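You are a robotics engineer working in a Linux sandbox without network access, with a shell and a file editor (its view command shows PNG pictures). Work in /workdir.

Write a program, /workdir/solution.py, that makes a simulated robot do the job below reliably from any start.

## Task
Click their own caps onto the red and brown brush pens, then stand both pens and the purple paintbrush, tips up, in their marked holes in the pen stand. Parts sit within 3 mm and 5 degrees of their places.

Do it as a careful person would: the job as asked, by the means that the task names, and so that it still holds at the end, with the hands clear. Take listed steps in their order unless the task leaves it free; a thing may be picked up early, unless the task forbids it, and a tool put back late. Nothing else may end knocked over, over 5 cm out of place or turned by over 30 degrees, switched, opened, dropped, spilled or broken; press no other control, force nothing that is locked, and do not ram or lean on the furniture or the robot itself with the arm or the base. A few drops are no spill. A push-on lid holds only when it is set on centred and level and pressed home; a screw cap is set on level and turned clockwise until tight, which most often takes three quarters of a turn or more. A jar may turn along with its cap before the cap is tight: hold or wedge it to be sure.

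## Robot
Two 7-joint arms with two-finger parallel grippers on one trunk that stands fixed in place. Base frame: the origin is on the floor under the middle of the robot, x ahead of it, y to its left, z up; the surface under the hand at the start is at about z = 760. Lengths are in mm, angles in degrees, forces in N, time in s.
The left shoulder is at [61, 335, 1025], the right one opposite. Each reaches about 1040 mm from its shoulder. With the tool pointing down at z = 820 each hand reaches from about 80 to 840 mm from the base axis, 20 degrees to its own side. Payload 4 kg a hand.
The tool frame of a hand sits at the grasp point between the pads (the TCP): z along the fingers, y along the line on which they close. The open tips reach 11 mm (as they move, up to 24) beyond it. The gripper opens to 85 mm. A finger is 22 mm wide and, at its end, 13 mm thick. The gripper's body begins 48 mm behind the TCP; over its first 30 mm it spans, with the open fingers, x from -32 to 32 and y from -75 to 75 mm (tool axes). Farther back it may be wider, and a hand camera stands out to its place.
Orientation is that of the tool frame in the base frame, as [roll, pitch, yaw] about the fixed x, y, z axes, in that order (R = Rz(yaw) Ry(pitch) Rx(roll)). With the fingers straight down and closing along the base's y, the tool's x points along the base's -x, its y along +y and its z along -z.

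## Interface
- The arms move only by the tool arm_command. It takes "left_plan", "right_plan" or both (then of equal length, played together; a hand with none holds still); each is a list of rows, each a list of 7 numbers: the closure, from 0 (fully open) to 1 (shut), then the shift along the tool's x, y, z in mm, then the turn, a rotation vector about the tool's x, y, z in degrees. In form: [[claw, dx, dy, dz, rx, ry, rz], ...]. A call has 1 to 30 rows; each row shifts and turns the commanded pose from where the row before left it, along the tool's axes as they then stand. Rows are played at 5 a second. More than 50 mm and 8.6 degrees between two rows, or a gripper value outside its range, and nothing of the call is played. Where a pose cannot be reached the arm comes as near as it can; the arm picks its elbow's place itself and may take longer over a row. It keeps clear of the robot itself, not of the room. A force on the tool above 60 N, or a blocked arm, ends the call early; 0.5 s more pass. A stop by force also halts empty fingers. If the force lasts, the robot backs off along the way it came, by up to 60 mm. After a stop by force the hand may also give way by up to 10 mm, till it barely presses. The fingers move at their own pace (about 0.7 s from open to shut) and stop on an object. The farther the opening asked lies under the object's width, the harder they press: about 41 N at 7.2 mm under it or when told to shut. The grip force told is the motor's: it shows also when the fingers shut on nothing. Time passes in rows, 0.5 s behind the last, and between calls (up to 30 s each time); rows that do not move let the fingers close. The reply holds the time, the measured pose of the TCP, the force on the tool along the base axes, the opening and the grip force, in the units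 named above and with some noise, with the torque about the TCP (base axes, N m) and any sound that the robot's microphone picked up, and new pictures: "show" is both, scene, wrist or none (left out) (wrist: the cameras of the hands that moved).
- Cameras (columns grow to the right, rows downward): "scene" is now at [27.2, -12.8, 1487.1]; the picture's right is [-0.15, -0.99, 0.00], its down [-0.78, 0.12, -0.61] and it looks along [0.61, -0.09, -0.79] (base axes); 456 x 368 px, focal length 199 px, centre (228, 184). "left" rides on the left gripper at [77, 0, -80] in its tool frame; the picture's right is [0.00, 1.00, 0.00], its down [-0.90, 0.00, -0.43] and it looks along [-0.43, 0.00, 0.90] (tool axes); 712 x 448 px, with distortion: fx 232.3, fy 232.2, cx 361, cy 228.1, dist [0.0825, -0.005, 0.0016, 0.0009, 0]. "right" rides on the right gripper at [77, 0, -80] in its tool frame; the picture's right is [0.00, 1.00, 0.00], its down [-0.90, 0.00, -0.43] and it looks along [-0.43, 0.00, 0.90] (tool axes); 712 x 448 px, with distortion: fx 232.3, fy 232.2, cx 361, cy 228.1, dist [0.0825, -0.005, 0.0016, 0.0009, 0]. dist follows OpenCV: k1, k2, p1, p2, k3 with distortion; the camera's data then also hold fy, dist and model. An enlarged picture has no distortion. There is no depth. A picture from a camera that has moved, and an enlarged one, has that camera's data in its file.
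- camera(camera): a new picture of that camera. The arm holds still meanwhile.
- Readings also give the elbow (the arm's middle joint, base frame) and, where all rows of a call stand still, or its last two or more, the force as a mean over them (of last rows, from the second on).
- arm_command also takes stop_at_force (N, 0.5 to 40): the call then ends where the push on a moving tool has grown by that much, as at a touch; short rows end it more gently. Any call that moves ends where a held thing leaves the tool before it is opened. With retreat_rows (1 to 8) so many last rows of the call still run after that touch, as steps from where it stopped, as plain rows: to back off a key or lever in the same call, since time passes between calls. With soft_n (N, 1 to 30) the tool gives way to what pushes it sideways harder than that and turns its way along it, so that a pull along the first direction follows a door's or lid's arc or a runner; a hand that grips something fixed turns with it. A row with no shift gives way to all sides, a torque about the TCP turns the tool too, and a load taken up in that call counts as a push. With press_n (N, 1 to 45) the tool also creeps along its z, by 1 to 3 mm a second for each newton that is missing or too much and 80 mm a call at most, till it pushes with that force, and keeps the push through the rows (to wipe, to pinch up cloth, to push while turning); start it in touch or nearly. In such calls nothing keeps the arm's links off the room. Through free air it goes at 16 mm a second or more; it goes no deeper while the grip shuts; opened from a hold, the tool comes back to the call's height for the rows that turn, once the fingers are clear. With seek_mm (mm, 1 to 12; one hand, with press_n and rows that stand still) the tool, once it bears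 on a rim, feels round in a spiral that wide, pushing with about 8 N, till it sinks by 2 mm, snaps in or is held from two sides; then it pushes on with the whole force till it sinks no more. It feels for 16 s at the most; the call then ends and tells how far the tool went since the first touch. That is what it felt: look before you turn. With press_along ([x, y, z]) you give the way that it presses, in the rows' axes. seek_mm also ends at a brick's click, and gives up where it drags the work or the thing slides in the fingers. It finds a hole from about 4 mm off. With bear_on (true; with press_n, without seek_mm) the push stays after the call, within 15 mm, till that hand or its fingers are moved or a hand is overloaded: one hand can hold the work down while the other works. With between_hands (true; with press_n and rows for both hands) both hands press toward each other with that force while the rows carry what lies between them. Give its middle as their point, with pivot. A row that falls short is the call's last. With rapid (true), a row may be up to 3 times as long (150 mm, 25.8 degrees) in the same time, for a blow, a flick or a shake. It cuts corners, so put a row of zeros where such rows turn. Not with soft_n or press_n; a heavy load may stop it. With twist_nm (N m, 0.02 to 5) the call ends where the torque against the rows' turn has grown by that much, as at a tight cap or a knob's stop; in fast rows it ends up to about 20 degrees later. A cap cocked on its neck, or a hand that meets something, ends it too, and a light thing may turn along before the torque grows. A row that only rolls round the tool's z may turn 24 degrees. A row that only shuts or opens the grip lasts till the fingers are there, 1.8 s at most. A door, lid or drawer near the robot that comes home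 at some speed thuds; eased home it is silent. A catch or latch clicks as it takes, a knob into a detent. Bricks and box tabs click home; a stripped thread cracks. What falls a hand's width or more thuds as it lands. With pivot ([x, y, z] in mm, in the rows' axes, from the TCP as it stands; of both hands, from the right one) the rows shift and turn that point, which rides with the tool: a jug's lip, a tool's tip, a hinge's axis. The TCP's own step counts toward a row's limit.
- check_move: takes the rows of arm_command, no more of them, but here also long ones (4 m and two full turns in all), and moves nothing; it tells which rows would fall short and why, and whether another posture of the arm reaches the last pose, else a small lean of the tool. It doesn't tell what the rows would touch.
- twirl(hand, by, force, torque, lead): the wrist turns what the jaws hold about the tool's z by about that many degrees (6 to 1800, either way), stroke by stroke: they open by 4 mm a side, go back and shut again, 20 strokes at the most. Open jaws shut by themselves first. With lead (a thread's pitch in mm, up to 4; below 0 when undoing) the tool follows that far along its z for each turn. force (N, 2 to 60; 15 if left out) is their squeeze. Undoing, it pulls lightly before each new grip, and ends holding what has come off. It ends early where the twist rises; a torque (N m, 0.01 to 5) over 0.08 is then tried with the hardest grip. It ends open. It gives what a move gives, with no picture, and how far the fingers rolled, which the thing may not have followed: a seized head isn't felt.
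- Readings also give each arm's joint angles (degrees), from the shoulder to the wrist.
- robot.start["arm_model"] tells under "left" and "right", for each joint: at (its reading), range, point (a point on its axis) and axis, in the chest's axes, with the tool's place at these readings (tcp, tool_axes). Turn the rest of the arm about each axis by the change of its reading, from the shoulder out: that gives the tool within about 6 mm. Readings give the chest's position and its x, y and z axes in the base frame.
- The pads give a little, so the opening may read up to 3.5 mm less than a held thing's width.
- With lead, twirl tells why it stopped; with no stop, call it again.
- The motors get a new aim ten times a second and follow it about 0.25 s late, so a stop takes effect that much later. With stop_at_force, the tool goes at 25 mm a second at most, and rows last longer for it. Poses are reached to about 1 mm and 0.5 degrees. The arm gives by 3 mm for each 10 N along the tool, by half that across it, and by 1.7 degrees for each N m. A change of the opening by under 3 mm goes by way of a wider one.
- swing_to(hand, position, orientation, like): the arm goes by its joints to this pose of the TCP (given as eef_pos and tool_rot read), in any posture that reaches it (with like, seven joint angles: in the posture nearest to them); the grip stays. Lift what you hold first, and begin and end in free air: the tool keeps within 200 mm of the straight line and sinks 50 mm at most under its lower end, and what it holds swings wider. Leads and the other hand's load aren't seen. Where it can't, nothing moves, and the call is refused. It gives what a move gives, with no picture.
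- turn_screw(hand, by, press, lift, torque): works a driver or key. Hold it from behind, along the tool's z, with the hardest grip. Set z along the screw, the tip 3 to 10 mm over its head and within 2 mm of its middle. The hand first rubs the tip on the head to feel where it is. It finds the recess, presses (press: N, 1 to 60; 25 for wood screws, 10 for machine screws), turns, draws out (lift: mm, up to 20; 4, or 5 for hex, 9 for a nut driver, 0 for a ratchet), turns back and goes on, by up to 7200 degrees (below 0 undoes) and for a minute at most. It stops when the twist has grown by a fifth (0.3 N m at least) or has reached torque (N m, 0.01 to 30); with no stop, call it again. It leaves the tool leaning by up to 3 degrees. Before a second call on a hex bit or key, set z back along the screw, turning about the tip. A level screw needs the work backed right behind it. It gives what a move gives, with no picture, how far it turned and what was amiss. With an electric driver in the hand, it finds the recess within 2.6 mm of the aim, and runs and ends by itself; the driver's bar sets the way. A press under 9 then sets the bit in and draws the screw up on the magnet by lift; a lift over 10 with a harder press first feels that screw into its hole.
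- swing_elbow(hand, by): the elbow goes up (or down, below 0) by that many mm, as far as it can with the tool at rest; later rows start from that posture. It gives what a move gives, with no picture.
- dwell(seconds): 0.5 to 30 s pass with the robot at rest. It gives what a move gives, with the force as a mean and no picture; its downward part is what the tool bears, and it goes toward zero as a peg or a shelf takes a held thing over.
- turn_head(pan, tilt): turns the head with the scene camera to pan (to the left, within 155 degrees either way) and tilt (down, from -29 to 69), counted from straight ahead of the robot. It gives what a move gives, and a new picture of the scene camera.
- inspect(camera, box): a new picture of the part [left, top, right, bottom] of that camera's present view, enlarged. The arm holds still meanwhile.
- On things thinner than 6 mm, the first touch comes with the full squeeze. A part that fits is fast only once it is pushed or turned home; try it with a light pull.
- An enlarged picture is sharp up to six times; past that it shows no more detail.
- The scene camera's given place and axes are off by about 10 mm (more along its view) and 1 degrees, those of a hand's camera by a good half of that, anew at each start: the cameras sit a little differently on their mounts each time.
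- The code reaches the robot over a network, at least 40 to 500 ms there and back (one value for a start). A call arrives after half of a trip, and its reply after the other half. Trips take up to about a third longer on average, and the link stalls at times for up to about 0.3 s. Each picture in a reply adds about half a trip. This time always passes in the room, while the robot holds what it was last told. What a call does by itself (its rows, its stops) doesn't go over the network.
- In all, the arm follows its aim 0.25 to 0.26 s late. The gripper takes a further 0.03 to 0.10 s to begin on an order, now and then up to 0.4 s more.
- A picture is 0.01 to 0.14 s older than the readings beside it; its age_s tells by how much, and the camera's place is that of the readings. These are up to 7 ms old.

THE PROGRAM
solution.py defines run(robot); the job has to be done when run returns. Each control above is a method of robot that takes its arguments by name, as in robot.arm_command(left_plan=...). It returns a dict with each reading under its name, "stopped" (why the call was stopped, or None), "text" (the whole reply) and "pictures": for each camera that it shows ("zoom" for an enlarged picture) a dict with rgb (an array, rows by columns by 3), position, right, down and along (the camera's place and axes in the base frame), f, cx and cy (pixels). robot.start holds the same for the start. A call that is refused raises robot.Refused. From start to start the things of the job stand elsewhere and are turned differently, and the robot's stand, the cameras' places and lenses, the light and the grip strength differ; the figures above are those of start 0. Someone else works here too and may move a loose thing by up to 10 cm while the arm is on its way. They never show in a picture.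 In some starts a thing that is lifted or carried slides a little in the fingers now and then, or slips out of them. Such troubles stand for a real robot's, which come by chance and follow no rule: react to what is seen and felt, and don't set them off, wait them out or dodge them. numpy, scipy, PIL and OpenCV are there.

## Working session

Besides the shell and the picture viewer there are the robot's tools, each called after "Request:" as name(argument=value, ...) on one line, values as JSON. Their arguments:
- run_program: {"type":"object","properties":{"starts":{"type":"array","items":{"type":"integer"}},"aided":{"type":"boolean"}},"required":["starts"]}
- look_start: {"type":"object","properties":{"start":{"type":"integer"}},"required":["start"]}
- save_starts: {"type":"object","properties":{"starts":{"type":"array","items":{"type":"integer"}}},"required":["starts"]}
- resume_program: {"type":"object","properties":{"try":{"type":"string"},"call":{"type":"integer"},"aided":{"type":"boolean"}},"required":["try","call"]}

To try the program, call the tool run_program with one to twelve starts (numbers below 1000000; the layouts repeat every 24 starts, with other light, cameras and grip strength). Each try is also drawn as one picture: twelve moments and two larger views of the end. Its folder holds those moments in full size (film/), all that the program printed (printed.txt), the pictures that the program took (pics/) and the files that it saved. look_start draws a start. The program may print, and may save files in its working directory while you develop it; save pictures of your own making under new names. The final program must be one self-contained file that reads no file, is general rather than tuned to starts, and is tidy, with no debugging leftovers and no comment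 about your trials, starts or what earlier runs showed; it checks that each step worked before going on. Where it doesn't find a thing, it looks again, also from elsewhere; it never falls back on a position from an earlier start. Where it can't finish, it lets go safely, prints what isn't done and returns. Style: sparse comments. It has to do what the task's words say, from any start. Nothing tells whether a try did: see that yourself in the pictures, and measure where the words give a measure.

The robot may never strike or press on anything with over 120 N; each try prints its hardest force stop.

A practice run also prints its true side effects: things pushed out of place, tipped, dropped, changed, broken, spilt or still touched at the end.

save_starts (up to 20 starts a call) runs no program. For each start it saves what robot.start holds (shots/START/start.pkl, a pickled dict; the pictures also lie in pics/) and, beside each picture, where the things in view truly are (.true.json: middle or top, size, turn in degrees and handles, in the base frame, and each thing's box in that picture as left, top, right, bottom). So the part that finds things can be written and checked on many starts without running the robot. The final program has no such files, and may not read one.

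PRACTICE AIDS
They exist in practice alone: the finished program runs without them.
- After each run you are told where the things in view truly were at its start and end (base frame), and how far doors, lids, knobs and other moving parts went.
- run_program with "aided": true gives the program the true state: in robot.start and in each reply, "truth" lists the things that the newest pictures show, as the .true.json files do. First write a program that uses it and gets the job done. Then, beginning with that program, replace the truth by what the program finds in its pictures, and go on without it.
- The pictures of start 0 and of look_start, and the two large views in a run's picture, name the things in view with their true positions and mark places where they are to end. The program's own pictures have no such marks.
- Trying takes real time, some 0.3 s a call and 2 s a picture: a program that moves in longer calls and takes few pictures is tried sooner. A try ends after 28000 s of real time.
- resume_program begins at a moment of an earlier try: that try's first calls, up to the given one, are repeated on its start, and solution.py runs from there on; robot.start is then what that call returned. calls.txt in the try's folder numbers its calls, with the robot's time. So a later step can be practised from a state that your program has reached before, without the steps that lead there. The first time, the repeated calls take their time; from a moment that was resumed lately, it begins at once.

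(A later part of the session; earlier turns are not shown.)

```bash
cd /workdir && awk '/FAULT drop left <purple/{f=1} f' runs/015_start6/log.txt | cut -c1-170 | grep -v 'T red\|T brown' | head -48; echo ....; grep -v '^ *T ' runs/015_start6/log.txt | grep -E '^ *\. ' | awk '{s=$0; sub(/.* p \[/,"",s); split(s,a," "); x=a[1]+0; y=a[2]+0; if (x>690 && y<-150) print}' | cut -c1-150 | head -30
```

```text
  FAULT drop left <purple paintbrush mid [ 400.2 -182.9  925.4] hd -11.6 el 89.8 m 0.65>
  . 504 arm_c l t=1126.2 p [ 400.6 -163.7  910.4] F [0. 0. 0.] gap 11.9 q [  4  52 -41 115  67 -29  -6]  
    T round paintbrush [399.0, -183.0, 864.0] 105.0 1
  . 505 arm_c l t=1127.6 p [ 400.6 -163.7  910.4] F [ 0.1  0.2 -0. ] gap 6.1 q [  4  52 -41 115  67 -29  -6]  
    T round paintbrush [400.0, -182.0, 864.0] 105.0 0
  > sight_hole [[[ 463.3 -355.7  922. ] arr] [[ 559.8 -264.1  930.9] arr]] @505 t=1127.6
   . 506 swing r t=1128.7 p [ 559.3 -263.9  931. ] err 0.6 dq 1 F [0.6 0.2 0.2] gap 85.0 q [ -8  47 -27  63  11  89  48]  
   . 508 swing r t=1131.8 p [ 463.7 -355.7  921.8] err 0.4 dq 1 F [-1.2 -0.2 -0.3] gap 85.0 q [-41  33 -37  98   0  63  33]  
  < sight_hole  = [<purple paintbrush mid [ 400.3 -182.9  927.5] hd 35.1 el 89.6 m 0.52> [ 399.6 -182.8  801.6]]
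  . 510 swing l t=1133.9 p [ 399.9 -167.4  893.6] err 12.1 dq 6 F [ 0.   0.2 17.4] gap 7.2 q [  6  55 -38 115  64 -32   0]  
    T round paintbrush [400.0, -185.0, 863.0] 105.0 2
  ! insert: the left hand didn't get there: None
 . 511 arm_c l t=1136.3 p [ 402.1 -165.1  927.3] F [0.4 0.  0.2] gap 7.2 q [  3  50 -43 114  70 -26  -9]  
   T round paintbrush [402.0, -183.0, 897.0] 105.0 0
 ! stand: the left hand didn't get there: None
> recover the left hand didn't get there: None @511 t=1136.3
 > lay left @511 t=1136.3
  . 512 swing r t=1143.4 p [ 329.7 -480.2 1029.3] err 0.5 dq 5 F [0.4 0.8 0.3] gap 85.0 q [-96  30 -98 106  30  80 152]  
  . 513 swing l t=1145.8 p [378.1 -76.7 916.9] err 2.3 dq 3 F [ 0.  -0.5  2.9] gap 7.2 q [  7  30 -41 124  62  -6 -33]  
    T round paintbrush [383.0, -98.0, 884.0] 130.0 30
  . 514 swing l t=1147.5 p [366.6 -32.4 911. ] err 3.5 dq 5 F [ 2.4 -3.3  1.7] gap 7.2 q [  9  24 -42 126  54   7 -40]  
    T round paintbrush [379.0, -56.0, 881.0] 143.0 29
  . 515 swing l t=1149.5 p [376.3  -6.4 898.3] err 15.4 dq 12 F [-0.3 -0.6  0.1] gap 0.1 q [  7  26 -45 122  41  17 -31] stopped (left hand): the held thing left the tool
    T round paintbrush [415.0, -101.0, 862.0] -125.0 13
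    T pen stand [400.0, -134.0, 781.0] -93.0 0
  ! lay: the purple paintbrush slipped out of the fingers
> check_stand  @515 t=1149.5
 > find_stand  @515 t=1149.5
  . 516 swing l t=1152.6 p [335.5 110.9 939.2] err 0.3 dq 2 F [0.  0.5 0.4] gap 0.1 q [-36  22 -86 129  38  34   2]  
  . 517 swing l t=1155.9 p [327.9 224.3 970.9] err 0.5 dq 2 F [0.1 0.3 0. ] gap 0.1 q [ -69   23 -109  128   32   52   46]  
  . 518 swing l t=1159.4 p [ 304.8  334.3 1008.4] err 0.4 dq 2 F [-0.2 -0.1 -0.2] gap 0.1 q [ -96   27 -122  123   28   68   95]  
  . 519 swing l t=1163.3 p [ 330.   480.3 1029.6] err 0.3 dq 4 F [0.4 0.2 0.4] gap 0.1 q [-96  30 -98 106  30  80 151]  
  . 520 swing r t=1166.4 p [ 361.  -329.3 1004.2] err 0.6 dq 0 F [-0.2 -0.2  0.1] gap 85.0 q [-71  22 -85 110  17  70 121]  
  . 521 swing r t=1169.4 p [ 432.3 -195.2  964.3] err 0.7 dq 2 F [ 0.5  0.2 -0.5] gap 85.0 q [-27  31 -60  99  18  66  83]  
> stand purple @522 t=1169.4
 > ready purple paintbrush range(58, 80, 3) 76 -20 @522 t=1169.4
  > find purple paintbrush @522 t=1169.4
   . 523 swing r t=1173.2 p [ 360.7 -322.6 1004.7] err 0.3 dq 1 F [0.5 0.2 0. ] gap 85.0 q [-71  23 -86 110  17  69 119]  
   . 524 swing r t=1175.8 p [ 330.4 -480.4 1029.4] err 0.6 dq 5 F [ 0.1 -0.8  0. ] gap 85.0 q [-96  31 -99 106  31  80 150]  
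   . 525 arm_c l t=1178.3 p [ 330.1  480.1 1029.7] F [ 0. -0. -0.] gap 85.2 q [-96  30 -98 106  30  80 151]  
   . 526 swing l t=1180.4 p [ 330.4  353.8 1003.1] err 0.3 dq 2 F [ 0.1 -0.3  0.7] gap 85.2 q [-87  23 -98 115  19  69 133]  
   . 527 swing l t=1182.9 p [358.5 250.8 966.3] err 0.6 dq 1 F [ 0.7  0.5 -0.1] gap 85.2 q [-55  24 -80 115  17  59 108]  
   . 528 swing l t=1185.2 p [374.7 142.  935.3] err 0.7 dq 0 F [-0.1 -0.5  0.8] gap 85.2 q [-25  29 -65 111  19  53  83]  
   . 529 swing l t=1187.7 p [423.   25.8 887.2] err 1.1 dq 1 F [-0.3 -0.7 -0.4] gap 85.2 q [  4  40 -48  95  24  55  63]  
   < search V530 purple paintbrush 759.62 = [<purple paintbrush mid [667.5 -54.4 763.3] hd 3.2 el 0.0 m 0.27> <purple paintbrush mid [682.7 -64.6 763.3] hd 3.7 el 0.0 m 0
   . 531 swing l t=1191.4 p [423.6  26.4 962.8] err 0.2 dq 1 F [-0.9  0.5 -1.3] gap 85.2 q [  2  35 -51  88  19  66  65]  
   < search V532 purple paintbrush 759.62 = [<purple paintbrush mid [ 444.1 -164.   763.3] hd -58.3 el 0.0 m 0.48> <purple paintbrush mid [551.6 331.9 763.3] hd 152.3 el 
   . 533 swing l t=1196.8 p [ 475.7 -110.9  887.3] err 0.7 dq 1 F [ 0.1  0.5 -0.8] gap 85.2 q [ 24  52 -38  66  22  67  62]  
....
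   . 570 swing r t=1285.7 p [ 767.  -404.7  973.3] err 0.2 dq 2 F [ 1.1 -0.6  0.2] gap 85.0 q [-38  58 -62  57  33  60  76]  
   . 571 swing r t=1287.6 p [ 844.  -392.3  961.9] err 0.8 dq 0 F [ 0.1 -0.2  0.6] gap 85.0 q [-25  60 -45  43  24  58  72]  
   . 572 swing r t=1289.6 p [ 931.6 -381.3  950. ] err 20.8 dq 4 F [-5.6 -1.4 19.1] gap 85.0 q [-13  70 -34  18  20  60  71]  
   . 573 swing r t=1291.8 p [ 842.5 -392.1  974.9] err 0.6 dq 1 F [-0.2  0.8  0.2] gap 85.0 q [-26  59 -44  44  22  57  72]  
   . 574 swing r t=1293.5 p [ 764.  -402.3  984.9] err 0.4 dq 2 F [-0.7 -0.9  0. ] gap 85.0 q [-39  55 -59  61  28  56  77]  
```

```bash
cd /workdir && awk '/FAULT drop left <purple/{f=1} f' runs/015_start9/log.txt | cut -c1-200 | grep -v 'T red\|T brown' | grep -E -v '^ *\. |search|free_spot' | head -48; grep -B8 -m1 'get there: out of reach' runs/015_start9/log.txt | cut -c1-330;  echo; grep -v '^ *T ' runs/015_start10/log.txt | grep -B8 Traceback | cut -c1-200
```

```text
 FAULT drop left <purple paintbrush mid [ 422.9 -245.9  930.5] hd -46.1 el 72.9 m 0.76>
   T round paintbrush [466.0, -315.0, 789.0] -133.0 101
 ! stand: the purple paintbrush slipped out of the fingers
> recover the purple paintbrush slipped out of the fingers @425 t=914.5
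> check_stand  @425 t=914.5
 > find_stand  @425 t=914.5
 > survey [purple] [[[ 464.6 -362.7  922.3] arr] [[ 560.  -270.7  931. ] arr]] @429 t=931.1
 < survey  = []
> stand purple @433 t=941.7
 > ready purple paintbrush range(58, 80, 3) 76 -20 @433 t=941.7
  > find purple paintbrush @433 t=941.7
  < find  = [<purple paintbrush mid [ 479.  -319.4  763.4] hd -51.5 el 0.0 m 0.78> V437]
  > set_out <purple paintbrush mid [ 479.  -319.4  763.4] hd -51.5 el 0.0 m 0.78> V437 [380.  180.  759.8] @443 t=968.2
   < choose [<grip left purple paintbrush s6 p0 w1 e0 o0 crowd 0 cost 1. = <grip right purple paintbrush s82 p15 w-1 e0 o0 crowd 0 cost 1.4>
   > pick <grip right purple paintbrush s82 p15 w-1 e0 o0 crowd 0 cost 1.4> [410.   40.  759.8] @445 t=973.1
    ! pick: the purple paintbrush isn't where it was
   ! set_out: the purple paintbrush isn't where it was
  ! ready: the purple paintbrush isn't where it was
 ! stand: the purple paintbrush isn't where it was
> recover the purple paintbrush isn't where it was @452 t=987.7
> check_stand  @452 t=987.7
 > find_stand  @452 t=987.7
 > survey [purple] [[[ 464.8 -362.5  922.3] arr] [[ 560.2 -270.5  931. ] arr]] @455 t=992.6
 < survey  = []
> stand purple @459 t=1003.0
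 > ready purple paintbrush range(58, 80, 3) 76 -20 @459 t=1003.0
  > find purple paintbrush @459 t=1003.0
  < find  = [<purple paintbrush mid [ 469.8 -323.4  763.4] hd -47.2 el 0.0 m 0.77> V469]
  > set_out <purple paintbrush mid [ 469.8 -323.4  763.4] hd -47.2 el 0.0 m 0.77> V469 [398.  174.  759.8] @474 t=1037.5
   < choose [<grip left purple paintbrush s6 p0 w1 e0 o0 crowd 0 cost 1. = <grip right purple paintbrush s94 p0 w-1 e0 o0 crowd 0 cost 0.9>
   > pick <grip right purple paintbrush s94 p0 w-1 e0 o0 crowd 0 cost 0.9> [410.   40.  759.8] @476 t=1042.5
      T round paintbrush [467.0, -314.0, 790.0] -135.0 101
      T round paintbrush [468.0, -314.0, 835.0] -135.0 101
   < pick <purple paintbrush mid [ 475.3 -322.4  763.4] hd -48.9 el 0.0 m 0.72> gap 7.2
   > lay right @489 t=1067.9
    ! lay: no clear way for the right hand
   ! set_out: no clear way for the right hand
  ! ready: no clear way for the right hand
 ! stand: no clear way for the right hand
> recover no clear way for the right hand @489 t=1067.9
 > lay right @489 t=1067.9
  ! lay: no clear way for the right hand
 > lay right @489 t=1067.9
  ! lay: no clear way for the right hand
 > lay right @489 t=1067.9
  ! lay: no clear way for the right hand
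 > lay right @489 t=1067.9
  ! lay: no clear way for the right hand
   T round paintbrush [398.0, -154.0, 1043.0] 158.0 27
 . 809 swing l t=1769.8 p [ 375.7 -236.6 1041.3] err 1.0 dq 3 F [-1.2  0.5  0.1] gap 7.6 q [  83   57   -9   54   73   97 -115]  
   T round paintbrush [398.0, -231.0, 1048.0] 148.0 1
 . 810 swing_to REFUSED swing_to was refused: it found no way there; nothing moved
 . 810 arm_c l t=1771.2 p [ 376.1 -236.3 1037.9] F [0.1 0.3 0.1] gap 7.6 q [  83   57   -9   55   73   97 -115]  ['left hand out of reach, approached as far as the arm can: row 1 (row 1: the arm would meet the other arm; short by 14.0 mm and 0.0 degrees)']
   T round paintbrush [398.0, -230.0, 1045.0] 148.0 1
 . 811 arm_c l t=1773.6 p [ 376.4 -236.7 1083.2] F [ 0.6 -0.1  0.4] gap 7.6 q [  84   54   -8   51   73   99 -110]  
   T round paintbrush [398.0, -231.0, 1090.0] 148.0 1
 ! stand: the left hand didn't get there: out of reach

  < find  = [<brown capped pen mid [ 418.5 -144.7  764.7] hd -68.4 el 0.0 m 0.81> V509]
  > free_spot <brown capped pen mid [ 418.5 -144.7  764.7] hd -68.4 el 0.0 m 0.81> [380 220] 45 @509 t=1120.2
   . 510 swing l t=1125.1 p [423.2 128.8 927. ] err 0.4 dq 1 F [-0.3  0.7  0.4] gap 85.3 q [ -7  29 -41 102  11  56  84]  
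   . 511 swing l t=1127.4 p [431.2 273.9 952.9] err 0.4 dq 1 F [-0.2  0.2  1. ] gap 85.3 q [-32  25 -47 103  10  63 103]  
  < free_spot  = [380.  274.  759.6]
  < choose [<grip left brown capped pen s58 p-20 w1 e0 o0 crowd 0 cost  = <grip left brown capped pen s67 p-20 w1 e0 o0 crowd 0 cost 3.9>
 < ready  = [<grip left brown capped pen s67 p-20 w1 e0 o0 crowd 0 cost 3.9> [380.  274.  759.6]]
 > pick <grip left brown capped pen s67 p-20 w1 e0 o0 crowd 0 cost 3.9> [380.  274.  759.6] @512 t=1127.4
Traceback (most recent call last):
```

```bash
cd /workdir && cat build.sh && wc -l dev/p*.py && cat dev/p5_job.py
```

```text
#!/bin/bash
cd /workdir; cat dev/p0_base.py dev/p1_view.py dev/p3_find.py dev/p4_hand.py dev/p5_job.py "$@" > solution.py; python3 -m py_compile solution.py && wc -l solution.py
  140 dev/p0_base.py
  149 dev/p1_view.py
  276 dev/p3_find.py
  220 dev/p4_hand.py
  603 dev/p5_job.py
 1388 total


# ---------------------------------------------------------------- the job

JOIN_AXIS = heading(-15)
BENCH, RACK = np.array([410, 40]), np.array([380, 220])
HOLE_DEPTH, HOVER = 32, 30
UPRIGHT = {"red": Rod("capped pen", "red"), "brown": Rod("capped pen", "brown"), "purple": Rod("paintbrush", "purple")}
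SIDE_AIMS = [(-0.3, side, 1) for side in (-0.6, 0, 0.6)]
SWEEP = [(600, 50), (420, 50), (600, 330), (600, -230), (740, 120), (420, 330), (420, -230), (260, 60),
         (700, -100), (700, 330), (260, 330), (260, -230), (450, -480), (450, 560)]


@dataclasses.dataclass
class Grip:
    hand: Hand
    rod: Rod
    station: float
    pitch: float = 0
    way: int = 1
    endwise: bool = False
    offset: float = 0
    crowding: float = 0
    cost: float = 0

    @property
    def width(self):
        return self.rod.length if self.endwise else 2 * self.rod.radius(self.station)

    @property
    def opening(self):
        return self.width + (14 if self.width == 12 else 9.5)

    def pose(self, level):
        """The tool's pose with the open fingertips on the desk."""
        x = self.way * (np.cross(Z, self.rod.along) if self.endwise else self.rod.along)
        R, point = downward(x, self.pitch), self.rod.at(self.station) + self.offset * unit(flat(x))
        z = level - R[2, 2] * finger_reach(self.opening) + 11 * abs(R[2, 0])
        return point + R[:, 2] * (z - point[2]) / R[2, 2], R

    def footprint(self):
        """The places where the fingers come down and shut."""
        y = unit(flat(self.rod.along if self.endwise else np.cross(Z, self.rod.along)))
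        inner = self.width / 2 + 1.5 if self.endwise else self.opening / 2 - 1
        a, b = np.meshgrid(np.arange(-13, 13.1), np.arange(inner, self.opening / 2 + 14.6))
        centre = self.rod.at(self.station) + self.offset * self.way * np.cross(Z, y)
        return np.vstack([centre + a[..., None] * np.cross(Z, y) + side * b[..., None] * y for side in (-1, 1)])


class Job:
    def __init__(self, robot):
        self.rig = Rig(robot)
        self.left, self.right = self.rig.hands
        self.last_seen = {}
        self.rings, self.bench = {}, None
        self.capped, self.filled, self.standing = set(), set(), set()

    @property
    def level(self):
        return self.rig.level

    def partner(self, hand):
        return self.right if hand is self.left else self.left

    # getting ready

    def calibrate(self):
        self.rig.level = np.mean([self.calibrate_camera(hand) for hand in (self.right, self.left)])

    def calibrate_camera(self, hand):
        self.make_room(hand)
        side, views = hand.chain.side, []
        for yaw, pitch, distance in [(0, 0, 300), (0, 20, 240), (0, -18, 250), (50, 0, 220), (90, 20, 270),
                                     (135, -10, 230), (180, 0, 270)]:
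            R = downward(heading(180 + side * yaw), pitch)
            eye = hand.lens["position"] + distance * hand.lens["along"]
            hand.travel(np.array([500, side * 150, self.level]) - R @ eye, R, 100)
            views.append(hand.picture())
        return calibrate(views, hand.mount, self.level)

    def make_room(self, hand):
        if not self.partner(hand).load:
            with contextlib.suppress(Trouble):
                self.partner(hand).park()

    # finding

    def look_down(self, point, distance, hands, enlarge=0):
        """A picture from above, by the first empty one of these hands that gets there with ease."""
        point = np.array([point[0], point[1], self.level + 5])
        options = []
        for hand in hands:
            if not hand.load and all(cost > 3 for cost, *_ in options):
                back = unit(flat(hand.chain.shoulder - point))
                outlooks = [unit(Z + lean * back) for lean in (0, 0.3, -0.3, 0.6)]
                self.make_room(hand)
                options.append((hand.vantage(point, distance, outlooks)[0], hand, outlooks))
        _, hand, outlooks = min(options, key=lambda option: option[0])
        self.make_room(hand)
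        hand.look_from(point, distance, outlooks)
        return hand.picture(point + enlarge * np.array([heading(a) for a in range(0, 360, 30)]) if enlarge else None)

    def wide_views(self, near, hands):
        for point in near + SWEEP:
            try:
                yield self.look_down(point, 290, hands)
            except Trouble:
                continue

    def find(self, wanted, hands=None):
        """Looks till the rod is seen from close by; gives it and that view."""
        hands = hands or self.rig.hands
        known = self.last_seen.get(str(wanted))
        leads, visited, bar = [known.but(match=1)] if known else [], [], 0.5
        wide_views = self.wide_views([known.middle] if known else [], hands)
        while True:
            leads = [lead for lead in leads if all(np.linalg.norm(lead.middle - place) > 30 for place in visited)]
            lead = max(leads, key=lambda lead: lead.match, default=None)
            if lead is None or lead.match < bar:
                view = next(wide_views, None)
                if view is None:
                    raise Trouble(f"the {wanted} can't be found")
                leads += search(view, wanted, self.level)[:5]
                bar = max(0.7 * bar, 0.1 + len(visited) / 100)
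                continue
            visited.append(lead.middle)
            try:
                view = self.look_down(lead.middle, 215 if lead.match > 0.45 else 300, hands, wanted.length / 2 + 50)
            except Trouble:
                continue
            fits = search(view, wanted, self.level)
            if fits and fits[0].match > 0.62:
                self.last_seen[str(wanted)] = fits[0]
                return fits[0], view
            leads += fits[:1]

    def find_stand(self):
        hands, top = [self.right, self.left], self.level + STAND_HEIGHT
        for view in self.wide_views([self.rings.get("brown", (420, -230))], hands):
            with contextlib.suppress(Trouble):
                rings = find_rings(view, top)
                if len(rings) == 1:
                    view = self.look_down(*rings.values(), 310, hands)
                    rings = find_rings(view, top)
                if len(rings) == 3:
                    self.rings = {colour: fit_ring(view, centre, colour) for colour, centre in rings.items()}
                    return self.note_stand()
        raise Trouble("the pen stand can't be found")

    def row(self):
        """The middle of the row of holes and its direction, away from the left arm."""
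        rings = sorted(self.rings.values(), key=lambda ring: np.linalg.norm(ring - self.left.chain.shoulder))
        a, b = max(itertools.combinations(rings, 2), key=lambda pair: np.linalg.norm(pair[0] - pair[1]))
        return (a + b) / 2, unit(b - a)

    def note_stand(self):
        middle, row = self.row()
        balls = [[*(middle + s * row + t * np.cross(Z, row) - 15 * Z), 18] for s in range(-52, 53, 13) for t in (-14, 14)]
        balls += [[*(self.rings[colour] + h * Z), 9] for colour in self.filled
                  for h in np.linspace(0, UPRIGHT[colour].length - HOLE_DEPTH - 5, 14)]
        self.rig.obstacles = np.array(balls)

    def free_spot(self, rod, near, margin):
        """Where the rod's middle can lie on bare desk, along the joining axis and as near to that place as can be."""
        view = self.look_down((400, near[1]), 280, self.rig.hands)
        pitch = 2
        grid = ground((400, near[1]), 300, pitch, self.level)
        things, seen = clutter(view, grid)
        itself = rod.at(np.clip((grid - rod.base) @ rod.along, 0, rod.length))
        things &= np.linalg.norm(grid - itself, axis=-1) > 16
        taken = ndimage.binary_opening(things, np.ones((2, 2))) | ~seen
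        for ball in self.rig.obstacles:
            taken |= np.linalg.norm(grid[..., :2] - ball[:2], axis=-1) < 60
        room = ndimage.distance_transform_edt(~taken) * pitch
        room = np.min([ndimage.shift(room, s * JOIN_AXIS[1::-1] / pitch, order=0)
                       for s in np.linspace(-rod.length / 2, rod.length / 2, 7)], 0)
        cost = np.linalg.norm((grid[..., :2] - near) * [2, 1], axis=-1) + 12 * np.maximum(margin - room, 0)
        cost[room < 28] = np.inf
        if not np.isfinite(cost.min()):
            raise Trouble("no bare place on the desk")
        return grid.reshape(-1, 3)[cost.argmin()]

    def facing(self, cap):
        """The cap with `along` toward its mouth, which shows as a dark end."""
        self.make_room(self.right)
        ends = []
        for end in (cap, cap.reversed()):
            self.right.look_from(end.at(end.length), 170, [unit(end.along + rise * Z) for rise in (1.0, 1.3)],
                                 aims=SIDE_AIMS, headroom=40)
            view = self.right.picture(box_points(end.middle - 32, end.middle + 32))
            end = trace(end, [view], 4)
            if end.match < 0.4:
                raise Trouble(f"the {cap} isn't where it was")
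            ends.append((hollowness(view, end), end))
        return max(ends, key=lambda entry: entry[0])[1]

    # picking up and putting down

    def choose(self, grips, view):
        """The best of these grips by room for the fingers and ease of reach, or None."""
        for grip in grips:
            things, seen = clutter(view, grip.footprint())
            grip.crowding = things.sum() + 0.1 * (~seen).sum()
            grip.cost += grip.crowding / 8 + (grip.pitch / 25) ** 2 + abs(grip.offset) / 5
        best = None
        for grip in sorted(grips, key=lambda grip: grip.cost):
            if best and grip.cost > best.cost:
                break
            p, R = grip.pose(self.level)
            cost, q = grip.hand.posture(p, R)
            grip.cost += cost + grip.hand.posture(p + 60 * Z, R)[0]
            if np.isfinite(grip.cost) and grip.hand.clearance(q, grip.opening, others=False)[0] > 3:
                best = min(best or grip, grip, key=lambda grip: grip.cost)
        return best

    def pick(self, grip, spot):
        hand, rod = grip.hand, grip.rod
        hand.spot = spot
        self.make_room(hand)
        hand.open_to(85 if hand.clearance(hand.posture(*grip.pose(self.level + 60))[1], 85)[0] > 10 else grip.opening)
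        p, R = grip.pose(self.level)
        hand.travel(p + 60 * Z, R)
        view = hand.picture(np.vstack([box_points(end - 14, end + 14) for end in (rod.base, rod.at(rod.length))]))
        grip.rod = rod = trace(rod, [view], 4, play=20)
        if rod.match < 0.3:
            raise Trouble(f"the {rod} isn't where it was")
        self.last_seen[str(rod)] = rod
        hand.open_to(grip.opening)
        p, R = grip.pose(self.level)
        hand.swing(p + 16 * Z, R)
        hand.move(p - 5 * Z, speed=10, stop_at_force=3)
        raised = hand.p[2] - p[2]
        if raised < 13:
            hand.move(hand.p + (0.5 + finger_reach(grip.width) - finger_reach(grip.opening)) * Z, rest=1)
            hand.open_to(0)
            if -3.5 < hand.gap - grip.width < 3.5:
                hand.note(rod.but(base=rod.base + (raised if raised > 4 else 0) * Z))
                if not grip.endwise:
                    hand.load.base[1] = hand.load.along[1] = 0
                hand.move(hand.p + 45 * Z, speed=60)
                return
            hand.open_to(grip.opening)
        hand.move(hand.p + 60 * Z)
        raise Trouble(f"the fingers missed the {rod}")

    def lay(self, hand):
        load, spot = hand.load, hand.spot
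        endwise = abs(load.along[1]) > 0.7
        lying = frame(load.along, Z).T
        poses = []
        for way in (1, -1) if load.kind == "cap" else (1,):
            R = frame(way * JOIN_AXIS, -Z) @ lying
            p = spot - R @ load.middle
            lowest = max(finger_reach(hand.gap) * -R[2, 2] + 11 * abs(R[2, 0]), 6.5 - (R @ load.middle)[2])
            poses.append((np.array([p[0], p[1], self.level + lowest]), R))
        p, R = min(poses, key=lambda pose: hand.posture(*pose)[0])
        self.make_room(hand)
        hand.travel(p + 40 * Z, R)
        hand.swing(p + 14 * Z, R)
        hand.move(p - 8 * Z, speed=10, stop_at_force=3)
        self.last_seen[str(load)] = hand.held
        hand.open_to(hand.gap + (12 if endwise else 30))
        hand.move(hand.p + 60 * Z)

    def set_out(self, rod, view, spot):
        """Moves a rod from where it can't be gripped as needed to a bare place."""
        stations = [23] if rod.kind == "cap" else np.arange(6, min(rod.length, 139) - 22, 4)
        grips = [Grip(hand, rod, station, pitch, way, cost=abs(station - rod.length / 2) / 60)
                 for hand in self.rig.hands for station in stations for pitch in (0, -15, 15) for way in (1, -1)]
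        if rod.kind == "cap":
            grips += [Grip(hand, rod, 23, pitch, way, True, offset) for hand in self.rig.hands
                      for pitch in (0, -12, 12, -22, 22) for way in (1, -1) for offset in (0, -2.5, 2.5, -5, 5)]
        grip = self.choose(grips, view)
        if not grip:
            raise Trouble(f"the {rod} is out of reach")
        if grip.hand is self.right and rod.kind != "cap":
            spot = self.free_spot(rod, BENCH, 45)
        self.pick(grip, spot)
        self.lay(grip.hand)

    def ready(self, wanted, stations, best, pitch=0):
        """Finds a rod and sees to it that the left hand can grip it at one of the stations.

        Gives that grip and a bare place for putting the rod down.
        """
        for _ in range(3):
            rod, view = self.find(wanted)
            spot = self.free_spot(rod, RACK, 45)
            grip = self.choose([Grip(self.left, rod, station, pitch, cost=abs(station - best) / 12)
                                for station in stations], view)
            if grip and grip.crowding < 25 and grip.cost < 8:
                return grip, spot
            self.set_out(rod, view, spot)
        raise Trouble(f"the {wanted} can't be gripped")

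    # capping

    def ready_cap(self, colour):
        """Brings a cap to a bare place where both hands can work; gives it, with its mouth known."""
        spot, hands = None, self.rig.hands
        for _ in range(4):
            cap, view = self.find(Rod("cap", colour), hands)
            spot = self.free_spot(cap, BENCH, 70) if spot is None else spot
            if np.linalg.norm(cap.middle - spot) < 25 and abs(cap.along @ JOIN_AXIS) > 0.85:
                return self.facing(cap)
            self.set_out(cap, view, spot)
            hands = [self.right, self.left]
        raise Trouble(f"the {colour} cap doesn't stay in place")

    def cap_pen(self, colour):
        left, right = self.left, self.right
        grip, spot = self.ready(Rod("pen", colour), range(46, 64, 3), 58)
        cap = self.ready_cap(colour)
        self.bench = flat(cap.middle) + (self.level + 55) * Z
        self.pick(grip, spot)
        self.stand_by(230)
        self.pick(Grip(right, cap, 13), cap.middle)
        self.stand_by(120)
        right.travel(*self.joining_pose(right, self.bench + 50 * JOIN_AXIS, 46))
        self.stand_by(0)
        self.press(*self.line_up())
        left.load = left.load.but(kind="capped pen")
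        self.capped.add(colour)
        right.open_to(45)
        right.move(right.p - 25 * right.R[:, 0] - 60 * right.R[:, 2])
        self.lay(left)

    def joining_pose(self, hand, point, station):
        """The hand leans 45 degrees to its own side and has that station of its load at the point."""
        side = hand.chain.side
        R = turn(JOIN_AXIS, -45 * side) @ downward(side * JOIN_AXIS)
        return point - R @ hand.load.at(station), R

    def stand_by(self, distance):
        """The left hand holds its pen that far to the side of where the cap goes on."""
        self.left.travel(*self.joining_pose(self.left, self.bench + distance * np.cross(Z, JOIN_AXIS), SHOULDER))

    def sight_pair(self):
        """Measures pen and cap in both hands' cameras; gives the two as seen."""
        pen, cap = self.left.held, self.right.held
        points = np.vstack([box_points(p - 13, p + 13) for p in (pen.at(72), cap.at(22))])
        views = [hand.picture(points) for hand in self.rig.hands]
        free = (13 - self.left.load.base[0], 118), (13 - self.right.load.base[0], 45)
        pen, cap = (align(rod, views, 7, span) for rod, span in zip((pen, cap), free))
        pen, cap = (slide(rod, views[0], 12)[0] for rod in (pen, cap))
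        pen, cap = (align(rod, views, 1.6, span) for rod, span in zip((pen, cap), free))
        if pen.match < 0.25 or cap.match < 0.15:
            raise Trouble("pen and cap can't be made out in the fingers")
        return pen, cap

    def line_up(self):
        """Brings the cap's mouth in line with the pen, just before its nib; gives the two as seen."""
        right = self.right
        for leeway in np.linspace(0.6, 1.5, 7):
            pen, cap = self.sight_pair()
            mouth, goal = cap.at(46), pen.at(pen.length + 4)
            miss = np.linalg.norm(np.cross(goal - mouth, pen.along))
            if miss < leeway and angle(cap.along, -pen.along) < 1.8 * leeway:
                return pen, cap
            spin = turn(np.cross(cap.along, -pen.along), angle(cap.along, -pen.along))
            right.swing(goal + spin @ (right.p - mouth), spin @ right.R)
        raise Trouble("pen and cap don't line up")

    def press(self, pen, cap):
        """Pushes the cap home, and tries it with a light pull."""
        right, ahead = self.right, -pen.along
        start = right.p
        home = start + ahead * ((pen.at(SHOULDER) - cap.at(46)) @ ahead)

        def step(mm):
            right.move(right.p + mm * ahead, speed=abs(mm) * 2.5, rest=3)
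            return -right.read("mean force") @ ahead

        try:
            right.move(home - 4 * ahead, speed=15, stop_at_force=3)
            if (home - right.p) @ ahead > 8:
                raise Trouble("the cap doesn't slide on")
            snaps = self.rig.snaps
            for _ in range(25):
                if step(2) > (7 if self.rig.snaps > snaps else 22):
                    break
            for _ in range(25):
                pull = -step(-1.5)
                if pull > 2.5 or (home - right.p) @ ahead > 12:
                    break
            if pull < 2.5:
                raise Trouble("the cap doesn't hold")
            step(pull / 2.5)
        except Trouble:
            if right.load:
                right.move(start - 10 * ahead, speed=30)
            raise

    # standing

    def standing_pose(self, butt):
        """The left hand's pose that holds its load upright with the butt at that place."""
        left = self.left
        options = []
        for degrees in range(-165, 16, 15):
            R = frame(Z, heading(degrees)) @ frame(left.load.along, Z).T
            p = butt - R @ left.load.base
            cost, q = left.posture(p, R)
            if q is not None:
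                room = room_between(left.chain.balls(q, 30) - [0, 0, HOVER + HOLE_DEPTH, 0], self.rig.obstacles)
                options.append((cost + left.posture(p - 55 * Z, R)[0] + max(0, 12 - room), p, R))
        cost, p, R = min(options, key=lambda option: option[0], default=(np.inf, None, None))
        if cost > 16:
            raise Trouble("the hole is out of reach")
        return p, R

    def stand_outlooks(self, point):
        """Two poses from which the right hand sees that place on the stand, aslant to the row of holes."""
        row = self.row()[1]
        pairs = [[self.right.vantage(point + 25 * Z, 280, [unit(turn(Z, way * degrees) @ row + rise * Z)
                                                           for rise in (0.8, 1.1)], SIDE_AIMS, 110)
                  for degrees in (40, 85)] for way in (1, -1)]
        pair = min(pairs, key=lambda pair: pair[0][0] + pair[1][0])
        if not np.isfinite(pair[0][0] + pair[1][0]):
            raise Trouble("the right hand can't get a view of the stand")
        return [pose[1:] for pose in pair]

    def views_of(self, holes, poses):
        """Pictures of the holes and the room above them, from those poses of the right hand."""
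        points = np.vstack([box_points(hole + [-24, -24, 0], hole + [24, 24, 100]) for hole in holes])
        views = []
        for p, R in sorted(poses, key=lambda pose: np.linalg.norm(pose[0] - self.right.p)):
            self.right.travel(p, R, 110)
            views.append(self.right.picture(points))
        return views

    def sight_hole(self, poses):
        """Measures the held rod and its hole; gives the two as seen."""
        rod = self.left.held
        hole = self.rings[rod.colour]
        views = self.views_of([hole], poses)
        centres = [fit_ring(view, hole, rod.colour) for view in views]
        hole = meet(views[0].p, centres[0] - views[0].p, views[1].p, centres[1] - views[1].p)
        span = (2, -self.left.load.base @ self.left.load.along - 20)
        rod = align(rod, views, 10, span)
        rod = min((slide(rod, view, 18)[0] for view in views), key=lambda fit: np.linalg.norm(fit.base - rod.base))
        rod = align(rod, views, 1.6, span)
        if rod.match < 0.25:
            raise Trouble(f"the {rod} can't be made out over its hole")
        return rod, hole

    def insert(self, poses):
        """Lowers the held rod to the bottom of its hole."""
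        left = self.left
        for leeway in np.linspace(2, 3.5, 7):
            rod, hole = self.sight_hole(poses)
            left.note(rod)
            lean, miss = angle(rod.along, Z), np.linalg.norm(flat(rod.base - hole))
            spin = turn(np.cross(rod.along, Z), lean)
            p, R = hole + spin @ (left.p - rod.base), spin @ left.R
            if max(lean, miss) < leeway:
                left.swing(p + 4 * Z, R)
                left.move(left.p - (HOLE_DEPTH + 20) * Z, speed=10, stop_at_force=4)
                if p[2] - left.p[2] > HOLE_DEPTH / 2:
                    return
                left.move(left.p + HOVER * Z, speed=30)
            left.swing(p + HOVER * Z, R)
        raise Trouble(f"the {left.load} doesn't go into its hole")

    def let_stand(self, colour):
        """Opens by a little first, so that the rod settles between the fingers, and draws back."""
        left = self.left
        for more in (3.2, 16):
            left.open_to(left.gap + more)
        left.move(left.p - 60 * left.R[:, 2], speed=60)
        self.filled.add(colour)
        self.note_stand()

    def survey(self, colours, poses):
        """Looks which of these rods stand in their holes; gives those as seen."""
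        views = self.views_of([self.rings[colour] for colour in colours], poses)
        rods = [align(UPRIGHT[colour].but(base=self.rings[colour] - HOLE_DEPTH * Z, along=Z), views, 6,
                      (HOLE_DEPTH + 15, HOLE_DEPTH + 75)) for colour in colours]
        rods = [rod for rod in rods if rod.match > 0.35 and angle(rod.along, Z) < 5.5]
        self.standing = self.standing - set(colours) | {rod.colour for rod in rods}
        return rods

    def stand(self, colour):
        left = self.left
        self.pick(*self.ready(UPRIGHT[colour], range(58, 80, 3), 76, -20))
        self.filled.discard(colour)
        self.find_stand()
        self.make_room(left)
        try:
            left.travel(*self.standing_pose(self.rings[colour] + HOVER * Z))
            self.plant(colour, self.stand_outlooks(self.rings[colour]))
        except Dropped:
            self.let_stand(colour)
            raise
        except Trouble:
            if left.load:
                left.move(left.p + 45 * Z, speed=30)
            raise

    def plant(self, colour, poses):
        """Leaves the held rod in its hole, and sets it anew if it comes to lean."""
        for leeway in (1.5, 1.5, 2.5, 90):
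            self.insert(poses)
            p, gripped = self.left.p, self.left.held
            self.let_stand(colour)
            seen = self.survey([colour], poses)
            if not seen:
                raise Trouble(f"the {gripped} doesn't stand in its hole")
            if angle(seen[0].along, Z) < leeway:
                return
            self.take_again(seen[0].but(base=gripped.base), p)

    def take_again(self, rod, p):
        """Lifts a leaning rod out of its hole, with the left hand that let go of it at that place."""
        left = self.left
        sideways = left.R[:, 1]
        rod = rod.but(along=unit(rod.along - (rod.along @ sideways) * sideways))
        left.move(p + (p[2] - rod.base[2]) * flat(rod.along), speed=40, stop_at_force=3)
        self.standing.discard(rod.colour)
        left.open_to(0)
        left.note(rod)
        left.move(left.p + (HOLE_DEPTH + HOVER) * rod.along, speed=20)
        self.filled.discard(rod.colour)
        self.note_stand()

    # the whole

    def recover(self, trouble):
        """Puts down what the hands hold."""
        for _ in range(4):
            if isinstance(trouble, Dropped):
                self.last_seen[str(trouble.rod)] = trouble.rod
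            try:
                if self.left.load and self.right.load:
                    self.stand_by(230)
                for hand in (self.right, self.left):
                    if hand.load:
                        self.lay(hand)
                return
            except Trouble as further:
                trouble = further
        for hand in self.rig.hands:
            if hand.load:
                self.set_down(hand)

    def set_down(self, hand):
        """The last resort: straight down till something touches."""
        with contextlib.suppress(Dropped):
            hand.move(hand.p - (hand.p[2] - self.level) * Z, speed=20, stop_at_force=3)
            self.last_seen[str(hand.load)] = hand.held
        hand.open_to(35)
        hand.move(hand.p + 60 * Z)

    def attempt(self, step, *arguments):
        try:
            step(*arguments)
            return True
        except Trouble as trouble:
            print("Setback:", trouble)
            self.recover(trouble)
            return False

    def insist(self, step):
        if not any(self.attempt(step) for _ in range(3)):
            raise Trouble("can't go on")

    def check_stand(self):
        self.find_stand()
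        if self.filled:
            self.survey(sorted(self.filled), self.stand_outlooks(self.row()[0]))

    def do(self):
        self.insist(self.calibrate)
        self.insist(self.find_stand)
        for colour in 5 * ("red", "brown"):
            if colour not in self.capped:
                self.attempt(self.cap_pen, colour)
        wanted = sorted(self.capped | {"purple"}, key=lambda colour: -self.rings[colour] @ self.row()[1])
        for _ in range(2):
            for colour in wanted:
                for _ in range(5):
                    if colour not in self.standing and not self.attempt(self.stand, colour):
                        self.attempt(self.check_stand)
            self.attempt(self.check_stand)
            if self.standing == set(wanted):
                break

    def finish(self):
        self.recover(None)
        for hand in self.rig.hands:
            self.attempt(hand.park)
        undone = [f"cap the {colour} pen" for colour in ("red", "brown") if colour not in self.capped]
        undone += [f"stand the {rod} in its hole" for rod in UPRIGHT.values() if rod.colour not in self.standing]
        print("Not done: " + "; ".join(undone) if undone else "Both pens are capped, and all three stand in their holes.")


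def run(robot):
    job = Job(robot)
    try:
        job.do()
    except (Trouble, ValueError, IndexError, cv2.error) as trouble:
        print("Giving up:", trouble)
    job.finish()
```

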